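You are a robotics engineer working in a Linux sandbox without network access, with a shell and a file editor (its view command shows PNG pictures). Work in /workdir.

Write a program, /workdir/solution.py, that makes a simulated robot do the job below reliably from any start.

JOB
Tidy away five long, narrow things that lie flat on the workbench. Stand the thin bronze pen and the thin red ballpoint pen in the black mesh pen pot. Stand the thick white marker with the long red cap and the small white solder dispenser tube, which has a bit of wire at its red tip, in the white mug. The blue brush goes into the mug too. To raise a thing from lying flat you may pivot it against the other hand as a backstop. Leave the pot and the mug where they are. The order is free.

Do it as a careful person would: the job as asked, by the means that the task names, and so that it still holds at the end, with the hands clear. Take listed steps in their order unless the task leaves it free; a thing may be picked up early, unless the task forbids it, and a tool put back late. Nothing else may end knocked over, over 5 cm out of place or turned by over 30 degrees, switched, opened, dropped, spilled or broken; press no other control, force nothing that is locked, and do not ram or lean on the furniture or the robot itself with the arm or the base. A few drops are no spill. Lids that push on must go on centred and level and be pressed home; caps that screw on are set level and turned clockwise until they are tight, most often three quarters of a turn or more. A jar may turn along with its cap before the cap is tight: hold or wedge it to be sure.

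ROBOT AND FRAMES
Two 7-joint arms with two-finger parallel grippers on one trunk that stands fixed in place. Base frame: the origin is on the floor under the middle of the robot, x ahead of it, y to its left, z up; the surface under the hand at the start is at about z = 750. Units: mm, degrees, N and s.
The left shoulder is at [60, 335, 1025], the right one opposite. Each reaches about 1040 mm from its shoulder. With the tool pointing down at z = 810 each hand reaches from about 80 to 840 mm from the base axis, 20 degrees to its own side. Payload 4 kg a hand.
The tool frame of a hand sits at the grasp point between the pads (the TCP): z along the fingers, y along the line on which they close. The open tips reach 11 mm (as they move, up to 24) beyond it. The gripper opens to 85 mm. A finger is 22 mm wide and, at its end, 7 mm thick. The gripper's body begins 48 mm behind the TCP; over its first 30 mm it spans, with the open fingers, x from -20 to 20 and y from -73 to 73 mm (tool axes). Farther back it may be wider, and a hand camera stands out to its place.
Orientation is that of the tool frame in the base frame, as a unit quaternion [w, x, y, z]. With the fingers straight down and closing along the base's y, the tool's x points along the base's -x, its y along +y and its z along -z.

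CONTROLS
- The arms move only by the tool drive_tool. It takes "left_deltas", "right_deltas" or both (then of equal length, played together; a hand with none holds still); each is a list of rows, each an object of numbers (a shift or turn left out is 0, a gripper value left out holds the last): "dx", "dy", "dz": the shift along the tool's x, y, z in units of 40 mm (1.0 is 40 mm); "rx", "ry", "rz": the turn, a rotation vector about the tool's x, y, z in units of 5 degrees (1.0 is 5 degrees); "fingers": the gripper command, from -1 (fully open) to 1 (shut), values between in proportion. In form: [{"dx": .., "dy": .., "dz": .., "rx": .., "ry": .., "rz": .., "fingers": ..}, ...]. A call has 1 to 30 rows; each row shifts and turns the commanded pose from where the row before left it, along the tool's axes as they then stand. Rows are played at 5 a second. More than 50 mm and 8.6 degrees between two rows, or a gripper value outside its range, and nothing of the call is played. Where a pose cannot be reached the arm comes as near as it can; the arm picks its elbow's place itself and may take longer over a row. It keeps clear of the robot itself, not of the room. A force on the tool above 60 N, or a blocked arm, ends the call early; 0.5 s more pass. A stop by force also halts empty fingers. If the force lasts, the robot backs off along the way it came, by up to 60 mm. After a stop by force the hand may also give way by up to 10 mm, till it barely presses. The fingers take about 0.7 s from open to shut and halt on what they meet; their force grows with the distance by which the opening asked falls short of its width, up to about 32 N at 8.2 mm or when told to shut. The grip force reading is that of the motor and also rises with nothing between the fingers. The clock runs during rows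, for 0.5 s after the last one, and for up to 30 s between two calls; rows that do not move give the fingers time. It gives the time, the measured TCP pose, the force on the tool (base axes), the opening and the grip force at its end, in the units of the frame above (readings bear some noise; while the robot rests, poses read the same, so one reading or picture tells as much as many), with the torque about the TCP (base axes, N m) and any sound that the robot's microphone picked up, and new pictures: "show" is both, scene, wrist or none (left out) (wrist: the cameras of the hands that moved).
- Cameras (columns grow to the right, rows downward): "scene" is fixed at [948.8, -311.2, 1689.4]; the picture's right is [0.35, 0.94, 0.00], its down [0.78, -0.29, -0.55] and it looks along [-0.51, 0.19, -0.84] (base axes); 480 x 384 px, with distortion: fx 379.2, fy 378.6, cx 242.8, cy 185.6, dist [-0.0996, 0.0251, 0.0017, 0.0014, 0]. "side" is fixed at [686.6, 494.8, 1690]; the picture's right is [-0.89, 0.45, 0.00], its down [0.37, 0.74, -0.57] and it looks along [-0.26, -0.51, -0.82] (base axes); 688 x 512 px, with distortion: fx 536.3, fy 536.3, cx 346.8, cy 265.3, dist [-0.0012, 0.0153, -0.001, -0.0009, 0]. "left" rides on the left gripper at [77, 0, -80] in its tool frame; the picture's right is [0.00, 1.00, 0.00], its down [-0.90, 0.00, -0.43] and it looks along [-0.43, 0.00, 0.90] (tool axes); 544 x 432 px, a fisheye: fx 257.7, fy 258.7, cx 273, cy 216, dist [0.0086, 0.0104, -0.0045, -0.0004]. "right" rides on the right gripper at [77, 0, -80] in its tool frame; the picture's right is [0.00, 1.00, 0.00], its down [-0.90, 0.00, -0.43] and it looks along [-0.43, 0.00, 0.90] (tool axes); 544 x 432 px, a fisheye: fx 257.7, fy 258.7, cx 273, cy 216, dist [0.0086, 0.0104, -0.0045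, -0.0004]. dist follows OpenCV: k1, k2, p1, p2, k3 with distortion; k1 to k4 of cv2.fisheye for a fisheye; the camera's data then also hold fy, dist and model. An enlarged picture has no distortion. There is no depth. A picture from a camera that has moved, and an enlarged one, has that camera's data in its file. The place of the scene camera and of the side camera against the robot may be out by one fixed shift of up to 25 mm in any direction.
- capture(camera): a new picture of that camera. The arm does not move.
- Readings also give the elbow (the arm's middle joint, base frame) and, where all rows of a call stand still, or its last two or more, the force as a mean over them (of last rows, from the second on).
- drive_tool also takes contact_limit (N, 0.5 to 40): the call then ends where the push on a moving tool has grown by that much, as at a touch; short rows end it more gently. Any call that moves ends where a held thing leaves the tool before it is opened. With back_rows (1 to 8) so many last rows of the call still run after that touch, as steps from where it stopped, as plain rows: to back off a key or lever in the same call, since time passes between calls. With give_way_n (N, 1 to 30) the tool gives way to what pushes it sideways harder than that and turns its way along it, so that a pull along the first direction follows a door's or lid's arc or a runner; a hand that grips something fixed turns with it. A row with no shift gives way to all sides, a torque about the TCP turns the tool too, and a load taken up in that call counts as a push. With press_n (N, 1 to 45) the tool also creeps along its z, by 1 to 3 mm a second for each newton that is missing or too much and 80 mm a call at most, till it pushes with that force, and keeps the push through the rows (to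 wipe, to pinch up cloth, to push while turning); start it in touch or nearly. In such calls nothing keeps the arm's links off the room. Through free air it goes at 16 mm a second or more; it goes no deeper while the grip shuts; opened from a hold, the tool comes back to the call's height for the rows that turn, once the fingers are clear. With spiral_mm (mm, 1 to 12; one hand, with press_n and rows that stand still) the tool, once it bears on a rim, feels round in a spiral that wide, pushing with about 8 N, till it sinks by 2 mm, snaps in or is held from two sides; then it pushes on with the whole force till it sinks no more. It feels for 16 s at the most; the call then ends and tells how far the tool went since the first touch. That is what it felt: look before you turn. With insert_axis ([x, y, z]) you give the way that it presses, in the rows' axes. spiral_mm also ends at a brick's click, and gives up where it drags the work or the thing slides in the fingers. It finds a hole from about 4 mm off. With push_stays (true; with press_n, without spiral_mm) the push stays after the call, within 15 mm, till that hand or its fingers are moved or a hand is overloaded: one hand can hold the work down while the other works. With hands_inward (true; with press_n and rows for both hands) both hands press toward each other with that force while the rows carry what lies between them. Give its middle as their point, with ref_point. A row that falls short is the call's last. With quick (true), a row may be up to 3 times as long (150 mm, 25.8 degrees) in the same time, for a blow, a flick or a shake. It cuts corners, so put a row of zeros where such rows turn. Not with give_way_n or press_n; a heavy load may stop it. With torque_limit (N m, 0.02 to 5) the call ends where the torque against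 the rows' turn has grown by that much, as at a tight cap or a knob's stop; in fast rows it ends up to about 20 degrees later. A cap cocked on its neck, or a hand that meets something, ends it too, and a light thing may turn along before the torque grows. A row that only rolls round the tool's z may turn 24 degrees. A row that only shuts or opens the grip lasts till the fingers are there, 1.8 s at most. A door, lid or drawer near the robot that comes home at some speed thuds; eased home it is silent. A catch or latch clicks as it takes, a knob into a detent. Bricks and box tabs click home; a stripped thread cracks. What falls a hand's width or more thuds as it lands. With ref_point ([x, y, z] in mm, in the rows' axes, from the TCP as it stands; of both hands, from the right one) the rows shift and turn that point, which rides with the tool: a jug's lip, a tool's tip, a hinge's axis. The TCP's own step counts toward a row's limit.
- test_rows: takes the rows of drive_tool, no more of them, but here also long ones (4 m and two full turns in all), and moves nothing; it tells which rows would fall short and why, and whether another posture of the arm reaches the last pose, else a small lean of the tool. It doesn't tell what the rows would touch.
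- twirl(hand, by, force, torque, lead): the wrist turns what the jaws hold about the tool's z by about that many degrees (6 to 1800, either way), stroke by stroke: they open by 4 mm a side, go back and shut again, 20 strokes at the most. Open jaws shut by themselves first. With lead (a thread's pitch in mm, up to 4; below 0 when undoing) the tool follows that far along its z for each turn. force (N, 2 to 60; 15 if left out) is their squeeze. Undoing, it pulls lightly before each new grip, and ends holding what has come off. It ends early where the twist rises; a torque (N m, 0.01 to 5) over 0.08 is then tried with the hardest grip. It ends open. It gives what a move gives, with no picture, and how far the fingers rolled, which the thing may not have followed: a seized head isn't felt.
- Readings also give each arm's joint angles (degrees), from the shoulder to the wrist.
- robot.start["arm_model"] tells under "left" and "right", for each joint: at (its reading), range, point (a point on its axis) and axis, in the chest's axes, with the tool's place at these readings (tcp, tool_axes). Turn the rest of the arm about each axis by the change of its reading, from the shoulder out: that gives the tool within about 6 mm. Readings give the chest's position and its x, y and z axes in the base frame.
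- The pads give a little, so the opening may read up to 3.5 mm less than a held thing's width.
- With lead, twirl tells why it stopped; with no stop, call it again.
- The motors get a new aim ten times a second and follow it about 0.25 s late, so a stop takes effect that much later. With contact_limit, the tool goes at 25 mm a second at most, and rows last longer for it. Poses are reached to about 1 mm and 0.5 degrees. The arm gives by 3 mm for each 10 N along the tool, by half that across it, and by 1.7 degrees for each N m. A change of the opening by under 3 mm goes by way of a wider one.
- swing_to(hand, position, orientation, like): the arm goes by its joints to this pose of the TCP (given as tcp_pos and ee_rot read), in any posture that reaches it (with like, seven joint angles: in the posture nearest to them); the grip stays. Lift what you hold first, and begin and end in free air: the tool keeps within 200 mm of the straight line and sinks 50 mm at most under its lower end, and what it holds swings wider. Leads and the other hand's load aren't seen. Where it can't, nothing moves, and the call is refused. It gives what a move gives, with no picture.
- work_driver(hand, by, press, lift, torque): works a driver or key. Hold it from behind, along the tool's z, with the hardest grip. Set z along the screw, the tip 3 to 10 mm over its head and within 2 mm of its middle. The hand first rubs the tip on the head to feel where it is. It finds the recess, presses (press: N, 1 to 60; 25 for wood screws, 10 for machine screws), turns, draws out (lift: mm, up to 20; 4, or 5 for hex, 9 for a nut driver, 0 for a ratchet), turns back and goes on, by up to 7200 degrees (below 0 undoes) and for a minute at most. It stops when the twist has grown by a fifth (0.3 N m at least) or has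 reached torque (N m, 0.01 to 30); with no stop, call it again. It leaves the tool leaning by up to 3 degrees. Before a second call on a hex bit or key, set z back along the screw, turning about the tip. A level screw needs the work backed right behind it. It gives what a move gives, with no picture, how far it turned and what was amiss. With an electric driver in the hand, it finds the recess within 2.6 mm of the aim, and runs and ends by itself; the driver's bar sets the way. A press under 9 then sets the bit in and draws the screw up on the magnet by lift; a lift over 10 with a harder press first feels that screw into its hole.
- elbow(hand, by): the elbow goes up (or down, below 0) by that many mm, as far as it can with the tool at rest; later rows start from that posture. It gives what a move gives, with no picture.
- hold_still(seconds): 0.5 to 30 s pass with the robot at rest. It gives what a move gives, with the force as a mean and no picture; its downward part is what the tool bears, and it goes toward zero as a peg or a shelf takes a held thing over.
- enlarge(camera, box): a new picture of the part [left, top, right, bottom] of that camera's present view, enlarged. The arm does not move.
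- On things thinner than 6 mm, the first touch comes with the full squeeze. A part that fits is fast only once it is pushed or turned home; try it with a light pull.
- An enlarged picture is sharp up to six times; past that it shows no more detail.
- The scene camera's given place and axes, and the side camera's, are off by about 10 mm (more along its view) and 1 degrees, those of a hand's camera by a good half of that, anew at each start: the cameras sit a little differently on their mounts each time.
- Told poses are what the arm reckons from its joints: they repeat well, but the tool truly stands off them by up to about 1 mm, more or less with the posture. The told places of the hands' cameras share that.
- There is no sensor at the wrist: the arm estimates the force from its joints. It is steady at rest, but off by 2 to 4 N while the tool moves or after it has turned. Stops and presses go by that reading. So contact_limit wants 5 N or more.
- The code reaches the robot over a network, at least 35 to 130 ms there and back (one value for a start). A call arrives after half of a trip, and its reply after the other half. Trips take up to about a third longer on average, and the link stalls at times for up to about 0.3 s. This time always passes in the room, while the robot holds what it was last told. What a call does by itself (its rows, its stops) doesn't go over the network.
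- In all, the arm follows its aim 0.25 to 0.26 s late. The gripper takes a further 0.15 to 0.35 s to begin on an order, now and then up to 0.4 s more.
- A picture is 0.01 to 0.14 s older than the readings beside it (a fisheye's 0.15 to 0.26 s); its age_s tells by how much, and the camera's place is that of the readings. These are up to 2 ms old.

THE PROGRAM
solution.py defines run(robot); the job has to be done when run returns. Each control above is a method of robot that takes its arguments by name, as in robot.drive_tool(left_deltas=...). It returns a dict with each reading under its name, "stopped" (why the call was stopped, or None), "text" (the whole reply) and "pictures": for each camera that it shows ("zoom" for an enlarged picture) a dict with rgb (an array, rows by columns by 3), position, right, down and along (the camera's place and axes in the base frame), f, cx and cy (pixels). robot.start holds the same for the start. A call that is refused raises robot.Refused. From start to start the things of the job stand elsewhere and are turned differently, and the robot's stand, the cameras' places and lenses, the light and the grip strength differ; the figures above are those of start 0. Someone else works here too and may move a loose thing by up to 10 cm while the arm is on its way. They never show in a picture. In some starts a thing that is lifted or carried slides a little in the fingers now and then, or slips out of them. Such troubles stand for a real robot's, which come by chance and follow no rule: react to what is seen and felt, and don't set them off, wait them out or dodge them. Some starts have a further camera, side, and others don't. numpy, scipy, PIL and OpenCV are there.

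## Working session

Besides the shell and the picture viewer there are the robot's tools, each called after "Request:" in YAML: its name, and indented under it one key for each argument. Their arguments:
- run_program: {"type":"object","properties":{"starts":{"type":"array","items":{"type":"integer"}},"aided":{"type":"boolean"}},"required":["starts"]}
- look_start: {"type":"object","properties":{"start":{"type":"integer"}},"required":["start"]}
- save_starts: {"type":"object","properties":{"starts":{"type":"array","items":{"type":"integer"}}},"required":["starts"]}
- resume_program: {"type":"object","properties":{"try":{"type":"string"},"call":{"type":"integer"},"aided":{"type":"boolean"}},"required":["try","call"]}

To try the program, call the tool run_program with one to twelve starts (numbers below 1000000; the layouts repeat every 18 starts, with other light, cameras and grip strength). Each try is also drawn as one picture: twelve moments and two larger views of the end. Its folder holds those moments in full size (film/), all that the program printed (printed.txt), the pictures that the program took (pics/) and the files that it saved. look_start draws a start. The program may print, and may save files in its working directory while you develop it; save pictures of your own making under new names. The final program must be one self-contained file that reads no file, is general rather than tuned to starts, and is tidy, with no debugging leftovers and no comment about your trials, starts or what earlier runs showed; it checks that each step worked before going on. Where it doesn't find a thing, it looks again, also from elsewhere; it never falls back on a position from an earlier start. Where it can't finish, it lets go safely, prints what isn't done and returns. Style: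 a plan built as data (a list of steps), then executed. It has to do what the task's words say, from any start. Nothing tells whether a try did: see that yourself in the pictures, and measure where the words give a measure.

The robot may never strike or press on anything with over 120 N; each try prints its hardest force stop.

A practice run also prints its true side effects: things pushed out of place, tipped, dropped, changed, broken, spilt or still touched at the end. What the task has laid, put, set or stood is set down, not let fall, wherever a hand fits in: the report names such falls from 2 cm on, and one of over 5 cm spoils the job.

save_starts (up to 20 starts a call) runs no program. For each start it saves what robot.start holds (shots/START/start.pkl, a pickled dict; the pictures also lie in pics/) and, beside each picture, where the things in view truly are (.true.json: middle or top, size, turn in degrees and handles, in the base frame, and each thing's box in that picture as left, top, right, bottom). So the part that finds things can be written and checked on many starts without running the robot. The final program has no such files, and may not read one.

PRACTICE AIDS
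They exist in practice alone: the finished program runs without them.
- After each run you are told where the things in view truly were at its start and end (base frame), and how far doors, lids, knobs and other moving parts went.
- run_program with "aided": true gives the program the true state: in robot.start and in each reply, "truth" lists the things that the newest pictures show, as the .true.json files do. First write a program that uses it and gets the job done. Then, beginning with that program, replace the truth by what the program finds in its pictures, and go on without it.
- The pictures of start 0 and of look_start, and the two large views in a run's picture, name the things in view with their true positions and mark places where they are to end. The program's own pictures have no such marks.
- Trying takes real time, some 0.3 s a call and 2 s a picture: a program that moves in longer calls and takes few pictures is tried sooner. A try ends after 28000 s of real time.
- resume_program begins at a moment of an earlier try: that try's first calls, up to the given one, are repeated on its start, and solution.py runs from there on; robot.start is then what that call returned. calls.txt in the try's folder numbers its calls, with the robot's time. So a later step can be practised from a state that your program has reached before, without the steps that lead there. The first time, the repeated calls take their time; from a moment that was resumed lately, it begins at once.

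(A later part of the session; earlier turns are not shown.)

```bash
cd /workdir; ls; wc -l src/*.py; cat build.sh; cat src/a_head.py
```

```text
build.sh
dev
final.py
mont.py
o1.txt
o2.txt
pics
runs
shots
solution.py
src
src_v2
src_v3
start0
summ.py
t1.py
t10.py
t11.py
t12.py
t13.py
t14.py
t15.py
t16.py
t17.py
t18.py
t2.py
t3.py
t3b.py
t4.py
t5.py
t6.py
t7.py
t8.py
t9.py
v
  227 src/a_head.py
  125 src/b_arm.py
  350 src/b_see.py
   90 src/c_world.py
  238 src/d_plan.py
   95 src/e_hands.py
  289 src/f_job.py
 1414 total
#!/bin/bash
cd /workdir; cat src/a_head.py src/b_arm.py src/b_see.py src/c_world.py src/d_plan.py src/e_hands.py src/f_job.py > final.py
if [ "$1" = final ]; then cp final.py solution.py; else cat final.py dev/wrap.py $2 > solution.py; fi
python -c "import ast;ast.parse(open('solution.py').read())"
"""Stand two pens in the pen pot, and the solder tube, the marker and the brush in the mug.

A lying thing is gripped near one end with the hand leaning back over that end. A quarter turn about
the closing line then brings it upright, and it is lowered into its cup until it stands on the bottom.
Lengths are in mm and angles in degrees, in the base frame.
"""
from copy import copy
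from dataclasses import dataclass, replace
from functools import cached_property, lru_cache
from itertools import combinations, islice, product
from operator import itemgetter

import cv2
import numpy as np
from scipy.optimize import least_squares
from scipy.spatial.transform import Rotation

TIDYING = [
    ("stand", "solder tube", "mug"),
    ("stand", "marker", "mug"),
    ("stand", "brush", "mug"),
    ("stand", "red pen", "pot"),
    ("stand", "bronze pen", "pot"),
]
# The second round of tidying only handles what the check has found still lying about.
PLAN = [("survey",), *TIDYING, ("check",), *TIDYING, ("free_hand",), ("park", "left"), ("park", "right")]


@dataclass(frozen=True)
class Kind:
    """A long thing as it lies. Places on it are measured from its middle, positive toward its head."""
    name: str
    length: float
    width: float
    height: float   # of its axis over the bench, when it lies
    grips: tuple    # places to hold it for standing it up, best first; the nearer end goes on top
    body: tuple     # the stretch where it can be held for laying it elsewhere
    evident: tuple  # the likeness from which it counts as seen: from afar, and from close by
    parts: tuple    # (from, to, width, colour)
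    slope: float = 0.0  # how its head rises, when it lies
    stances: tuple = ((0, 0), (8, 0), (8, 8))   # ways to let it go: lean away from the wrist, height over the cup's floor

    @property
    def open_width(self):
        return self.width + 18

    @property
    def release_width(self):
        return self.width + 7

    @property
    def places(self):
        return np.linspace(-0.49, 0.49, 21) * self.length

    @property
    def radii(self):
        """The radius at each of the places; beyond the coloured parts are only tips and wire."""
        radii = np.full(len(self.places), 2.5)
        for first, last, width, _ in self.parts:
            radii[(self.places >= first - 2) & (self.places <= last + 2)] = width / 2
        return radii

    @property
    def marks(self):
        """Where to look at it: place, width, colour and number of the part; -1 and -2 are beyond its ends."""
        rows = [(place, width, colour, number) for number, (first, last, width, colour) in enumerate(self.parts)
                for place in np.linspace(first + 1, last - 1, 2 + (last - first) // 6)]
        for step in (7, 13, 19):
            rows += [(self.parts[0][0] - step, self.width, self.parts[0][3], -1),
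                     (self.parts[-1][1] + step, self.width, self.parts[-1][3], -2)]
        return [np.array(column) for column in zip(*rows)]


# In the order in which they are looked for: what is easily told apart comes first.
KINDS = {kind.name: kind for kind in (
    Kind("marker", 135, 18, 9, (38, -38, 46, -46, 28, -28), (-67, 67), (0.3, 0.3),
         ((-67, -58, 16, "red"), (-58, 19, 16, "white"), (21, 67, 18, "red"))),
    Kind("brush", 142, 14, 10, (44, -42, -50, 52, -32), (-70, 60), (0.45, 0.5),
         ((-70, -15, 13, "blue"), (-15, 26, 8, "blue"), (26, 70, 12, "blue")), slope=6.5),
    Kind("solder tube", 125, 16, 8, (7, 2), (-62, 20), (0.44, 0.3),
         ((-62, -24, 16, "white"), (-24, 13, 16, "white"), (13, 20, 11, "red")), stances=((8, 0), (14, 0), (14, 5), (14, 10))),
    Kind("red pen", 142, 10, 5, (-36, 36, -45, 44, -26, 26), (-60, 56), (0.36, 0.26),
         ((-62, -22, 10, "red"), (-22, 18, 10, "red"), (18, 52, 10, "black"))),
    Kind("bronze pen", 130, 10, 5, (32, -32, 40, -24, 24), (-56, 56), (0.38, 0.22),
         ((-62, -20, 10, "bronze"), (-20, 20, 10, "bronze"), (20, 62, 10, "bronze"))))}

# The brush may also lie on its side or on its back.
ROLLED = [replace(KINDS["brush"], width=10, height=6.5, slope=0, grips=(-42, -50, -32), body=(-70, 10),
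                  parts=((-70, -15, 8, "blue"), (-15, 26, 6, "blue"), (26, 70, 5, "blue"))),
          replace(KINDS["brush"], height=4, slope=0, parts=((-70, -15, 13, "blue"), (-15, 28, 8, "blue"), (32, 66, 12, "bristle")))]


@dataclass(frozen=True)
class CupKind:
    outer: float
    inner: float
    floor: float    # heights over the bench
    rim: float
    handle: float   # how far a handle reaches from the axis
    colour: str
    mesh: bool
    evident: float  # the likeness from which it counts as seen
    filled: float   # the same for a thing that stands in it


CUPS = {"mug": CupKind(39, 35, 9, 98, 78, "white", False, 0.28, 0.13),
        "pot": CupKind(40, 37, 4, 97, 0, "dark", True, 0.45, 0.25)}

BENCH = 750.0
CRUISE = 1010.0     # a TCP this high passes over everything on the near part of the bench
TIP = 24.4          # how far the nearly shut finger tips reach beyond the TCP
CAMERA = np.array([77.0, 0.0, -80.0])   # in the tool frame
UP = np.array([0.0, 0.0, 1.0])
HOVER = 105 * UP    # from a grip on the bench to where the hand comes down from
APPROACH = 150 * UP  # the same for a thing's place in its cup
SIDE = {"left": 1, "right": -1}

# Rounds of views over the bench, the second for looking again: x, y, azimuth and tilt of the hand.
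TOURS = [
    {"right": [(400, -170, 90, 10), (600, -380, 20, 22), (560, -120, 0, 15)],
     "left": [(370, 190, -80, 8), (390, 450, -40, 2), (590, 370, 40, 4), (570, 110, -10, 12)]},
    {"right": [(400, -360, 30, 10), (580, -300, -50, 12), (380, -40, 10, 15)],
     "left": [(400, 340, 30, 12), (520, 260, -60, 8), (380, 140, -10, 15)]},
]


class Trouble(Exception):
    """A step did not work as planned."""


# ---------------------------------------------------------------- geometry

def heading(azimuth):
    angle = np.radians(azimuth)
    return np.stack([np.cos(angle), np.sin(angle), np.zeros_like(angle)], axis=-1)


def azimuth_of(v):
    return float(np.degrees(np.arctan2(v[1], v[0])))


def wrap(angle):
    return (angle + 180) % 360 - 180


def unit(v):
    return v / np.linalg.norm(v, axis=-1, keepdims=True)


def level(v):
    return v * [1, 1, 0]


@dataclass(frozen=True)
class Pose:
    """A tool pose whose closing line is level. The hand camera is on the side `azimuth`; a positive
    tilt swings the fingers from straight down toward that side."""
    p: np.ndarray
    azimuth: float
    tilt: float

    @property
    def axes(self):
        d, t = heading(self.azimuth), np.radians(self.tilt)
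        return np.column_stack([np.cos(t) * d + np.sin(t) * UP, [d[1], -d[0], 0], np.sin(t) * d - np.cos(t) * UP])

    def shifted(self, by):
        return replace(self, p=self.p + by)

    def at_height(self, z):
        return self.shifted((z - self.p[2]) * UP)

    def placed(self, local, point):
        """The same orientation, with the tool's point `local` at `point`."""
        return replace(self, p=point - self.axes @ local)

    def to_base(self, local):
        return self.p + local @ self.axes.T

    def to_tool(self, point):
        return (point - self.p) @ self.axes


def between(a, b, share):
    return Pose(a.p + (b.p - a.p) * share, a.azimuth + (b.azimuth - a.azimuth) * share, a.tilt + (b.tilt - a.tilt) * share)


def path_through(poses, step=30.0, turn=6.0):
    """Even steps along straight legs through the poses, without the first."""
    path = []
    for a, b in zip(poses, poses[1:]):
        angle = np.hypot(b.azimuth - a.azimuth, b.tilt - a.tilt)
        count = int(np.ceil(max(np.linalg.norm(b.p - a.p) / step, angle / turn, 1e-6)))
        path += [between(a, b, number / count) for number in range(1, count + 1)]
    return path


@dataclass(frozen=True)
class Thing:
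    """A long thing, or with rows of centres and axes many guesses at it."""
    kind: Kind
    centre: np.ndarray
    axis: np.ndarray    # toward its head

    @property
    def name(self):
        return self.kind.name

    def at(self, places):
        return self.centre + np.multiply.outer(places, self.axis)

    @property
    def spine(self):
        return self.at(self.kind.places)

    def slipped(self, grip, along, turn):
        """The held thing, in the tool frame, after it has slid along itself and turned about the place `grip`."""
        angle = np.radians(turn)[..., None]
        axis = np.cos(angle) * self.axis + np.sin(angle) * np.cross([0, 1, 0], self.axis)
        return Thing(self.kind, self.at(grip) + axis * (along - grip)[..., None], axis)


def lying(kind, x, y, azimuth):
    centre = np.stack(np.broadcast_arrays(x, y, BENCH + kind.height), axis=-1)
    return Thing(kind, centre, unit(heading(azimuth) + np.tan(np.radians(kind.slope)) * UP))
```

```bash
cd /workdir; cat src/b_arm.py
```

```text
# ---------------------------------------------------------------- the robot's shape and reach

class Arm:
    """Kinematics of one arm. Joint angles are in degrees."""

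    def __init__(self, start, hand):
        model = start["arm_model"][hand]
        origin, chest = np.array(start["chest position"]), np.array(start["chest axes"])
        self.side = SIDE[hand]
        self.zero, self.limits = np.array(model["at"]), np.array(model["range"])
        self.points, self.axes = origin + np.array(model["point"]) @ chest, unit(np.array(model["axis"]) @ chest)
        self.tcp = origin + np.array(model["tcp"]) @ chest
        self.tool = Rotation.from_matrix((np.array(model["tool_axes"]) @ chest).T).as_matrix()
        self.skew = np.array([np.cross(np.eye(3), axis) for axis in self.axes])
        self.shoulder, self.wrist = self.points[1], (self.points[5] - self.tcp) @ self.tool
        self.span = np.linalg.norm(np.diff(self.points[1::2], axis=0), axis=1).sum()

    def forward(self, q):
        """TCP, tool axes, and a point and the axis of each joint."""
        angle = np.radians(q - self.zero)[:, None, None]
        turns = np.eye(3) + np.sin(angle) * self.skew + (1 - np.cos(angle)) * self.skew @ self.skew
        turn, shift, points, axes = np.eye(3), np.zeros(3), np.empty((7, 3)), np.empty((7, 3))
        for i in range(7):
            points[i], axes[i] = turn @ self.points[i] + shift, turn @ self.axes[i]
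            turn = turn @ turns[i]
            shift = points[i] - turn @ self.points[i]
        return turn @ self.tcp + shift, turn @ self.tool, points, axes

    def inverse(self, q, pose):
        """The joints that reach a nearby pose by the least motion, as the arm's own controller does."""
        goal = pose.axes
        for _ in range(12):
            p, tool, points, axes = self.forward(q)
            turn = goal @ tool.T
            error = np.r_[(pose.p - p) / 1000, (turn - turn.T)[[2, 0, 1], [1, 2, 0]] / 2]
            if np.abs(error).max() < 3e-4:
                return q
            jacobian = np.vstack([np.cross(axes, (p - points) / 1000).T, axes.T])
            step = np.degrees(jacobian.T @ np.linalg.solve(jacobian @ jacobian.T + 1e-5 * np.eye(6), error))
            q = q + step * min(1, 15 / np.abs(step).max())
        return None

    def room(self, q):
        """Degrees left to the nearest joint limit or to a straight elbow; less where the elbow is low or far to a side."""
        _, y, z = self.forward(q)[2][3] * [1, self.side, 1]
        return min((q - self.limits[:, 0]).min(), (self.limits[:, 1] - q).min(), q[3] - 12,
                   (z - BENCH - 300) / 8, (y - 25) / 8, (750 - y) / 12)

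    def follow(self, q, path, margin=4.0):
        """The joints at the end of a path; None if it can't be followed with that much room, or what it has at the start."""
        margin = min(margin, self.room(q) - 0.5)
        for pose in path:
            before, q = q, self.inverse(q, pose)
            if q is None or np.abs(q - before).max() > 25 or self.room(q) < margin:
                return None
        return q

    def postures(self, pose, near=None):
        """Elbow-up postures that reach a pose, the most comfortable first."""
        if np.linalg.norm(pose.to_base(self.wrist) - self.shoulder) > self.span:
            return []
        yaw = azimuth_of(pose.p - self.shoulder) * self.axes[0, 2]
        found = []
        for swivel, lap in product((0, -40, 40), (0, -360, 360)):
            q = np.array([yaw + 0.95 * swivel, 30, swivel, 90, 0, 60, 0])
            p, tool = self.forward(q)[:2]
            first = azimuth_of(tool[:, 0])
            spin = wrap(pose.azimuth - first) + lap
            if abs(spin) > 235:
                continue
            for step in path_through([Pose(p, first, 0), Pose(pose.p, first + spin, pose.tilt)], 80, 20):
                q = self.inverse(q, step)
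                if q is None:
                    break
            if q is not None and self.room(q) > 4:
                found.append(q)
        return sorted(found, key=lambda q: -min(self.room(q), 20) + (0 if near is None else np.abs(q - near).max() / 15))


def hand_boxes(opening):
    """One half of the hand as boxes in the tool frame, the finger first: the ranges of x, y and z."""
    y = opening / 2
    return [
        (-11, 11, y, y + 7.5, -14, TIP), (-7, 7, y + 7.5, y + 14, -14, 18), (-14, 14, y, y + 23, -33, -16),
        (-14, 14, y + 23, y + 29, -33, -20),
        (-20, 20, y, y + 12, -48, -18), (-14, 14, y + 12, y + 38, -46, -33), (-14, 14, 30, min(y + 47, 70), -58, -46),
        (-14, 14, 40, 68, -80, -58), (-20, 20, 0, 42, -103, -48), (-53, -30, 0, 17, -121, -85),
        (62, 97, 0, 15, -117, -84), (38, 77, 0, 45, -165, -139),
    ]


def box_points(box, step):
    return np.array(list(product(*[np.linspace(a, b, 2 + int((b - a) // step)) for a, b in zip(box[::2], box[1::2])])))


@lru_cache(maxsize=None)
def hand_points(opening):
    """Points all over the gripper and the wrist, in the tool frame."""
    parts = [box_points(box, 12) for box in hand_boxes(opening)]
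    parts.append(np.array([(38 if z > -260 else 50) * heading(a) + z * UP
                           for a in range(0, 181, 20) for z in range(-103, -350, -16)]))
    half = np.vstack(parts)
    return np.vstack([half, half * [1, -1, 1]])


def gaps(points, rings):
    """Distance, up to 40, from each point to the nearest of some upright rings: x, y, inner and outer radius, top."""
    result = np.full(len(points), 40.0)
    low = points[:, 2] < rings[:, 4].max() + 40
    if low.any():
        points = points[low]
        reach = rings[:, 3:4] + 40
        rings = rings[(rings[:, 4] > points[:, 2].min() - 40) & (rings[:, :2] > points[:, :2].min(0) - reach).all(1)
                      & (rings[:, :2] < points[:, :2].max(0) + reach).all(1)]
        radius = np.sqrt((points[:, :1] - rings[:, 0]) ** 2 + (points[:, 1:2] - rings[:, 1]) ** 2)
        beside, over = np.maximum(radius - rings[:, 3], rings[:, 2] - radius), points[:, 2:] - rings[:, 4]
        apart = np.where((beside > 0) & (over > 0), np.sqrt(beside ** 2 + over ** 2), np.maximum(beside, over))
        result[low] = apart.min(axis=1, initial=40.0)
    return result


def gap(points, rings):
    return float(gaps(points, rings).min())
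```

```bash
cd /workdir; cat src/b_see.py
```

```text
# ---------------------------------------------------------------- seeing

def ramp(x, zero, one):
    return np.clip((x - zero) / (one - zero), 0, 1)


def disc(radius):
    return cv2.getStructuringElement(cv2.MORPH_ELLIPSE, (2 * radius + 1, 2 * radius + 1))


def wood_colour(rgb):
    """The logarithm of the bench's colour in a picture, against which other colours are judged."""
    colours = np.log(rgb[::3, ::3].reshape(-1, 3) + 6.0)
    red, green, blue = colours.T
    wooden = (abs(red - green - 0.18) < 0.16) & (abs(green - blue - 0.33) < 0.25) & (green > np.log(90))
    return np.median(colours[wooden], axis=0) if wooden.mean() > 0.04 else np.log([225.0, 200.0, 167.0])


class View:
    """A hand camera's picture. `mount` corrects the camera's told place: a shift and a turn in its own axes."""

    def __init__(self, picture, mount):
        self.picture, self.mount, self.rgb = picture, mount, picture["rgb"]
        axes = np.array([picture[key] for key in ("right", "down", "along")])
        self.position = picture["position"] + mount[:3] @ axes
        self.axes = Rotation.from_rotvec(mount[3:], degrees=True).as_matrix() @ axes
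        self.focal = np.array([picture["f"], picture.get("fy", picture["f"])])
        self.middle = np.array([picture["cx"], picture["cy"]])
        self.lens = np.r_[picture["dist"][::-1], 1] if "dist" in picture else None

    def project(self, points):
        local = (points - self.position) @ self.axes.T
        if self.lens is None:
            return self.middle + self.focal * local[..., :2] / np.maximum(local[..., 2:], 1)
        off = np.hypot(local[..., :1], local[..., 1:2]) + 1e-9
        angle = np.arctan2(off, local[..., 2:])
        return self.middle + self.focal * local[..., :2] * (angle * np.polyval(self.lens, angle ** 2) / off)

    def on_bench(self, pixels):
        spread = (pixels - self.middle) / self.focal
        angle = off = np.linalg.norm(spread, axis=-1, keepdims=True)
        for _ in range(4):
            angle = off / np.polyval(self.lens, angle ** 2)
        ray = np.concatenate([spread / off * np.sin(angle), np.cos(angle)], axis=-1) @ self.axes
        return self.position + ray * (BENCH - self.position[2]) / ray[..., 2:]

    def showing(self, centres, radii):
        """A mask of where these balls show."""
        mask, sight = np.zeros(self.rgb.shape[:2], np.uint8), centres - self.position
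        for pixel, radius, ahead in zip(self.project(centres), radii * self.focal[0] / np.linalg.norm(sight, axis=1), sight @ self.axes[2]):
            if ahead > 0:
                cv2.circle(mask, tuple(np.int32(pixel.round())), round(radius), 1, -1)
        return mask

    def without(self, thing):
        """The same view, blind where a thing shows."""
        view = copy(self)
        view.open = self.open * (1 - self.showing(thing.spine, thing.kind.radii + 1))
        return view

    @cached_property
    def open(self):
        """1 where neither the fingers nor the lens's dark corners are in the way."""
        rows, columns = np.indices(self.rgb.shape[:2])
        if self.lens is None:
            return np.ones(rows.shape, np.float32)
        mask = np.float32(np.hypot(columns - self.middle[0], rows - self.middle[1]) < 1.04 * self.focal[0])
        for box, mirror in product(hand_boxes(self.picture["opening"])[:-3], (1, -1)):
            pixels = self.project(self.from_tool(box_points(box, 15) * [1, mirror, 1]))
            cv2.fillConvexPoly(mask, cv2.convexHull(pixels.astype(np.int32)), 0)
        return mask

    def from_tool(self, points):
        return self.picture["tcp"] + points @ self.picture["tool"].T

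    def sample(self, image, points):
        """An image's values where the points show in it; 0 outside."""
        pixels = self.project(points).astype(np.float32).reshape(1, -1, 2)
        values = [cv2.remap(image, pixels[:, i:i + 30000], None, cv2.INTER_LINEAR)[0] for i in range(0, pixels.shape[1], 30000)]
        return np.concatenate(values).reshape(points.shape[:-1] + image.shape[2:])

    @cached_property
    def tones(self):
        """Lightness, redness and yellowness relative to the wood."""
        smooth = cv2.GaussianBlur(self.rgb.astype(np.float32), None, 0.6 if self.lens is not None else 1.5)
        red, green, blue = np.moveaxis(np.log(smooth + 6) - wood_colour(self.rgb), 2, 0)
        return np.dstack([green, red - green, green - blue]).astype(np.float32)

    @cached_property
    def colours(self):
        """How well each pixel passes for each colour, from 0 to 1."""
        light, red, yellow = np.moveaxis(self.tones, 2, 0)
        warm = red + yellow
        return {
            "red": ramp(red, 0.05, 0.35) * ramp(yellow, 0.08, -0.08),
            "blue": ramp(red, -0.25, -0.45) * ramp(yellow, -0.38, -0.55) * ramp(light, -2.0, -1.5),
            "white": ramp(warm, -0.1, -0.27) * ramp(warm, -1.0, -0.7) * ramp(red, 0.15, 0) * ramp(light, -1.6, -0.7),
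            "dark": ramp(light, -0.1, -0.5) * ramp(red, 0.3, 0.15) * ramp(warm, -1.1, -0.8),
            "black": ramp(light, -0.45, -0.95) * ramp(red, 0.4, 0.15) * ramp(warm, -1.3, -0.9),
            "bristle": ramp(warm, -0.5, -0.3) * ramp(red, 0.15, 0) * ramp(light, 0.1, -0.15),
            "bronze": ramp(warm, -0.15, 0.05) * ramp(yellow, -0.14, -0.02) * ramp(red, 0.6, 0.4) * ramp(light, 0.15, -0.15)}

    def bare(self, shadowed):
        """Masks of the bare wood and of the bare dark mat. Where `shadowed` is set, faint marks are taken for shadows."""
        light, red, yellow = np.moveaxis(self.tones, 2, 0)
        around = (cv2.medianBlur(np.uint8(np.clip(128 + 100 * self.tones, 0, 255)), 21) - 127.5) / 100
        lighter, redder, yellower = np.moveaxis(cv2.GaussianBlur(self.tones - around, None, 0.7), 2, 0)
        wood = (light > -0.75) & (abs(red) < 0.2) & (yellow < 0.35) & (red + yellow > -0.3 - 1.2 * np.maximum(light, 0))
        even = (lighter > -0.2) & (redder + yellower + 0.7 * lighter > -0.085)
        wood = cv2.morphologyEx(wood & (even | shadowed), cv2.MORPH_OPEN, disc(2))
        _, blots, sizes, _ = cv2.connectedComponentsWithStats(1 - wood)
        mat = (light < -1.2) & (red + yellow < -0.9) & (abs(light - cv2.blur(light, (7, 7))) < 0.25)
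        mat = cv2.dilate(cv2.morphologyEx(np.uint8(mat), cv2.MORPH_OPEN, disc(9)), disc(7))
        return wood | (sizes[:, cv2.CC_STAT_AREA] < 6)[blots], mat


def bench_grid(corner, size, step):
    x, y = np.meshgrid(*[np.arange(0, length, step) + start for start, length in zip(corner, size)])
    return np.dstack([x, y, np.full(x.shape, BENCH)])


def calibrate(views):
    """The mount correction with which the bench's grain falls on the same places in all of a camera's views."""
    step, corner = 1.5, np.mean([view.position[:2] for view in views], axis=0) - 450
    grid, mount = bench_grid(corner, (900, 900), step), np.zeros(6)
    usable = [(view.sample(cv2.erode(view.open, np.ones((21, 21)), borderValue=0), grid) > 0.9)
              & (np.linalg.norm(level(grid - view.position), axis=2) < 420) for view in views]

    def grain(view):
        grey = np.log(view.sample(view.rgb.mean(axis=2), grid) + 10)
        detail = cv2.GaussianBlur(grey, None, 1) - cv2.GaussianBlur(grey, None, 6)
        return np.clip(128 + 50 * detail / (np.sqrt(cv2.GaussianBlur(detail ** 2, None, 8)) + 0.01), 0, 255).astype(np.uint8)

    def misfit(mount):
        moved = [View(view.picture, mount) for view in views]
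        return np.concatenate([(moved[i].on_bench(a) - moved[j].on_bench(b))[:, :2].ravel() for i, j, a, b in pairs]
                              + [mount / [15, 15, 15, 2, 2, 2]])

    for levels, slack in ((3, 2.0), (1, 0.5)):
        moved, pairs = [View(view.picture, mount) for view in views], []
        images = [grain(view) for view in moved]
        for i, j in combinations(range(len(views)), 2):
            spots = cv2.goodFeaturesToTrack(images[i], 250, 0.02, 12, mask=np.uint8(usable[i] & usable[j]), blockSize=9)
            if spots is None:
                continue
            others, found, error = cv2.calcOpticalFlowPyrLK(images[i], images[j], spots, None, maxLevel=levels)
            good = (found[:, 0] > 0) & (error[:, 0] < 22)
            a, b = [np.c_[corner + step * cells[good, 0], np.full(good.sum(), BENCH)] for cells in (spots, others)]
            pairs.append((i, j, moved[i].project(a), moved[j].project(b)))
        for scale in (2 * slack, 0.7 * slack):
            mount = least_squares(misfit, mount, loss="cauchy", f_scale=scale, x_scale=[8, 8, 8, 1, 1, 1], max_nfev=25, ftol=1e-5).x
    return mount


def outline_match(views, points, tangents, widths, colours, cup=None):
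    """For points along a rod: from 0 to 1, how far the views show its colour there, set off on both sides.
    `cup` is the middle of a rim and its radius, for a rod that can only be seen through that rim."""
    total, weight, widths = 0.02, 0.2, widths[:, None]
    for view in views:
        sight = view.position - points
        distance = np.linalg.norm(sight, axis=-1, keepdims=True)
        side = np.cross(tangents, sight / distance)
        slant = np.linalg.norm(side, axis=-1, keepdims=True) + 1e-6
        side = side / slant
        front = points + 0.4 * widths * np.cross(side, tangents)
        within, beyond = (0.18 if cup else 0.3) * widths * side, (widths / 2 + 1.4 + 1.5 * distance / view.focal[0]) * side
        inner, outer = np.stack([front + within, front - within]), np.stack([points + beyond, points - beyond])
        steps = (view.sample(view.tones, inner) - view.sample(view.tones, outer)) * [1, 1.6, 1.6]
        ridge = np.maximum(0, steps.prod(axis=0).sum(axis=-1))
        coloured = np.zeros(ridge.shape)
        for colour in set(colours):
            coloured[..., colours == colour] = np.sqrt(view.sample(view.colours[colour], inner[..., colours == colour, :]).prod(axis=0))
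        seen = view.sample(view.open, front) * np.minimum(1, 4 * slant[..., 0]) * np.minimum(1, 330 / distance[..., 0]) ** 3
        if cup:
            crossing = points + sight * np.maximum(0, cup[0][2] - points[..., 2:]) / sight[..., 2:]
            seen = seen * ((points[..., 2] > cup[0][2]) | (np.linalg.norm(crossing - cup[0], axis=-1) < cup[1]))
        total, weight = total + seen * coloured * ridge / (ridge + 0.05), weight + seen
    return total / weight


def likeness(views, guesses, cup=None):
    """From 0 to 1, how well each guess at a thing matches the views."""
    places, widths, colours, part = guesses.kind.marks
    axes = guesses.axis[..., None, :]
    match = outline_match(views, guesses.centre[..., None, :] + places[:, None] * axes, axes, widths, colours, cup)
    parts = np.stack([match[..., part == number].mean(axis=-1) for number in range(-2, part.max() + 1)])
    return (0.7 * match[..., part >= 0].mean(axis=-1) + 0.3 * parts[2:].min(axis=0)) * (1 - 0.6 * parts[:2]).prod(axis=0)


def climb(score, start, steps, rounds=6):
    """The best score near `start`, and its parameters. `score` takes the parameters as columns."""
    best, steps = np.array(start, float), np.array(steps, float)
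    moves = np.array(list(product((0, -1, 1, -2, 2) if len(best) < 4 else (0, -1, 1), repeat=len(best))))
    for _ in range(rounds):
        guesses = best + moves * steps
        scores = score(*guesses.T)
        best, steps = guesses[scores.argmax()], steps * 0.62
    return float(scores.max()), best


def distinct_best(guesses, scores, apart, count):
    """The best rows of guesses, no two of them alike to within `apart` in every column."""
    guesses, chosen = guesses[np.argsort(-scores)], []
    while len(guesses) and len(chosen) < count:
        chosen.append(guesses[0])
        guesses = guesses[(np.abs(guesses - guesses[0]) > apart).any(axis=1)]
    return chosen


def fit_lying(views, thing):
    """The likeness and the place of a lying thing that is close to where it is thought to be."""
    score, best = climb(lambda *guess: likeness(views, lying(thing.kind, *guess)),
                        (*thing.centre[:2], azimuth_of(thing.axis)), (2.5, 2.5, 2.5))
    return score, lying(thing.kind, *best)


def within_reach(points):
    return (points[..., 0] > 200) & (np.hypot(points[..., 0], np.abs(points[..., 1]) - 200) < 860) & (np.abs(points[..., 1]) < 650)


def find_lying(views, kind, others):
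    """The likeness and the place of the best match for a lying thing anywhere in the views, but for where `others` are."""
    first, last, _, key = [part for part in kind.parts if part[3] in ("red", "blue", "bronze")][-1]
    (places, _, colours, part), found = kind.marks, []

    def is_apart(thing):
        return all((np.linalg.norm(thing.spine[:, None] - other.spine, axis=2).min(axis=1) < 7).mean() < 0.4 for other in others)

    for view in views:
        grid = bench_grid(view.position[:2] - 420, (840, 840), 3.0) + (kind.height + 2) * UP
        shade, tones = view.sample(view.colours[key] * view.open, grid), view.sample(view.tones, grid)
        narrow = shade * np.linalg.norm(tones - cv2.blur(tones, (9, 9)), axis=2).clip(0, 0.3) * within_reach(grid)
        narrow *= shade - cv2.blur(shade, (13, 13)) > 0.1
        for other in others:
            ends = (other.spine[[0, -1], :2] - grid[0, 0, :2]) / 3
            cv2.line(narrow, *map(tuple, np.int32(ends.round())), 0, round(other.kind.width / 3) + 1)
        seeds = grid.reshape(-1, 3)[np.argsort(-narrow, axis=None)[:min(1500, 1 + (narrow > 0.04).sum())]]
        azimuths = np.tile(np.arange(0, 360, 5.0), len(seeds))
        centres, scores = np.repeat(seeds, 72, axis=0) - (first + last) / 2 * heading(azimuths), 1
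        for place, colour in zip(places[part >= 0][::2], colours[::2]):
            scores = scores * (0.25 + view.sample(view.colours[colour], centres + place * heading(azimuths)))
            keep = np.argsort(-scores)[:max(3000, int(0.7 * len(scores)))]
            centres, azimuths, scores = centres[keep], azimuths[keep], scores[keep]
        guesses = np.c_[centres[:, :2], azimuths]
        for guess in distinct_best(guesses, likeness([view], lying(kind, *guesses.T)), (15, 15, 20), 3):
            found.append(fit_lying([view], lying(kind, *guess))[1])
    found = sorted(filter(is_apart, found), key=lambda thing: -likeness(views, thing))[:3]
    fits = [fit_lying(views, thing) for thing in found]
    return max((fit for fit in fits if is_apart(fit[1])), key=itemgetter(0), default=(0.0, None))


def cup_likeness(views, name, x, y):
    """From 0 to 1, how well the views show the cup's rim, and under it the mug's wall or the mesh pot's solid base."""
    cup, around = CUPS[name], heading(np.arange(0, 360, 12.0))
    foot = np.stack(np.broadcast_arrays(x, y, BENCH), axis=-1)[..., None, :]
    rim = foot + (cup.rim - 1) * UP + (cup.inner + cup.outer + 1) / 2 * around
    match = outline_match(views, rim, np.cross(UP, around), np.full(30, 4.0), np.full(30, cup.colour)).mean(axis=-1)
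    total, weight = 0, 0.05
    for view in views:
        if cup.mesh:
            points, beyond = [foot + (cup.outer + step) * around + cup.floor * UP for step in (-6, 4)]
            step = np.linalg.norm(view.sample(view.tones, points) - view.sample(view.tones, beyond), axis=-1)
            shown = view.sample(view.colours[cup.colour], points) * ramp(step, 0.15, 0.5)
        else:
            points = foot + cup.inner * around + 65 * UP
            shown = view.sample(view.colours[cup.colour], points)
        seen = view.sample(view.open, points)
        total, weight = total + (shown * seen).mean(axis=-1), weight + seen.mean(axis=-1)
    return np.sqrt(match * ramp(total / weight, 0.15, 0.9)) if cup.mesh else match * ramp(total / weight, 0.1, 0.6)


def fit_cup(views, name, centre):
    score, best = climb(lambda x, y: cup_likeness(views, name, x, y), centre[:2], (2, 2), rounds=5)
    return score, np.r_[best, 0]


def find_cup(views, name):
    """The likeness and the place of the best match for a cup anywhere in the views."""
    cup, found = CUPS[name], []
    ring = np.abs(np.hypot(*np.mgrid[-25:26, -25:26]) * 2 - (cup.inner + cup.outer) / 2)
    kernel = np.where(ring < 2, 1 / (ring < 2).sum(), 0) - np.where(abs(ring - 6) < 1.5, 1 / (abs(ring - 6) < 1.5).sum(), 0)
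    for view in views:
        grid = bench_grid(view.position[:2] - 330, (660, 660), 2.0) + (cup.rim - 2) * UP
        ringed = cv2.filter2D(view.sample(view.colours[cup.colour] * view.open, grid), -1, kernel) * within_reach(grid)
        seeds = grid.reshape(-1, 3)[np.argsort(-ringed, axis=None)[:800], :2]
        found += distinct_best(seeds, cup_likeness([view], name, *seeds.T), (10, 10), 3)
    found = sorted(found, key=lambda centre: -cup_likeness(views, name, *centre))[:3]
    return max((fit_cup(views, name, centre) for centre in found), key=itemgetter(0))


def find_handle(views, name, centre):
    """The azimuth of a cup's handle."""
    cup, azimuths = CUPS[name], np.arange(0, 360, 5.0)
    outward = heading(azimuths)[:, None]
    bend = np.radians(np.linspace(-20, 100, 7))[:, None]
    points = centre + (cup.outer + 10 + 23 * np.cos(bend)) * outward + (BENCH + 55 + 25 * np.sin(bend)) * UP
    tangents = np.cos(bend) * UP - np.sin(bend) * outward
    return azimuths[outline_match(views, points, tangents, np.full(7, 10.0), np.full(7, cup.colour)).mean(axis=1).argmax()]


def fit_standing(views, name, cup, centre, top):
    """The likeness and the place of a thing that stands in a cup, its head up if `top` is 1."""
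    kind, shape = KINDS[name], CUPS[cup]
    room = shape.inner + 1 - kind.radii[[0, 14] if top > 0 else [-1, 6]]
    floor, rim = centre + (BENCH + shape.floor + 1) * UP, centre + (BENCH + shape.rim) * UP
    first, last, width, colour = kind.parts[-1 if top > 0 else 0]

    def standing(*guess):
        foot, passage = np.stack([*guess[:2], 0 * guess[0]], axis=-1), np.stack([*guess[2:], 0 * guess[0]], axis=-1)
        rising = unit(rim + passage - floor - foot)
        return Thing(kind, floor + foot + rising * kind.length / 2, top * rising)

    def score(*guess):
        fits = (np.hypot(*guess[:2]) < room[0] + 1) & (np.hypot(*guess[2:]) < room[1] + 1)
        things = standing(*guess)
        crown = things.at(last - 4 if top > 0 else first + 4) + 0.2 * width * heading(np.arange(0, 360, 60.0))[:, None]
        shown = sum(view.sample(view.colours[colour] * view.open, crown).mean(axis=0) for view in views)
        seen = sum(view.sample(view.open, crown).mean(axis=0) for view in views)
        return np.sqrt(likeness(views, things, (rim, shape.inner))) * (shown / (seen + 0.7)) ** 2 * fits

    feet, passages = [[(x, y) for x, y in product(np.arange(-32, 33, step), repeat=2) if np.hypot(x, y) < radius]
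                      for step, radius in zip((6.4, 4.0), room + 1)]
    guesses = np.array([foot + passage for foot, passage in product(feet, passages)])
    value, best = max((climb(score, guess, (4, 4, 2.5, 2.5)) for guess in distinct_best(guesses, score(*guesses.T), 9, 3)),
                      key=itemgetter(0))
    return value, standing(*best)


def edges_along(view, held):
    """The pattern of ends, bands and print along a held thing, which is given in the tool frame."""
    kind = held.kind
    places = np.arange(-kind.length / 2 - 6, kind.length / 2 + 7)
    radii = np.interp(places, kind.places, kind.radii)[:, None]
    face = np.cross([0, 1, 0], held.axis)
    face = face * np.sign(face @ CAMERA)[..., None]
    points = held.centre[..., None, :] + places[:, None] * held.axis[..., None, :] + 0.7 * radii * face[..., None, :]
    tones = np.mean([view.sample(view.tones, view.from_tool(points + radii * [0, side, 0])) for side in (-0.45, -0.15, 0.15, 0.45)], axis=0)
    steps = (((tones[..., 2:, :] - tones[..., :-2, :]) * [1, 1.6, 1.6]) ** 2).sum(axis=-1)
    edges = steps / (steps + 0.04)
    return unit(edges - edges.mean(axis=-1, keepdims=True))


def fit_held(view, pattern, held, grip):
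    """How well a held thing shows the pattern that it had when it was gripped, and where it now sits in the hand."""
    along, turn = np.array(list(product(np.arange(-24.0, 25), np.arange(-36, 36.1, 0.75)))).T
    scores = edges_along(view, held.slipped(grip, along, turn)) @ pattern
    best = (scores - 0.06 * np.log1p((along ** 2 + turn ** 2) / 9)).argmax()
    return scores[best], held.slipped(grip, along[best], turn[best])
```

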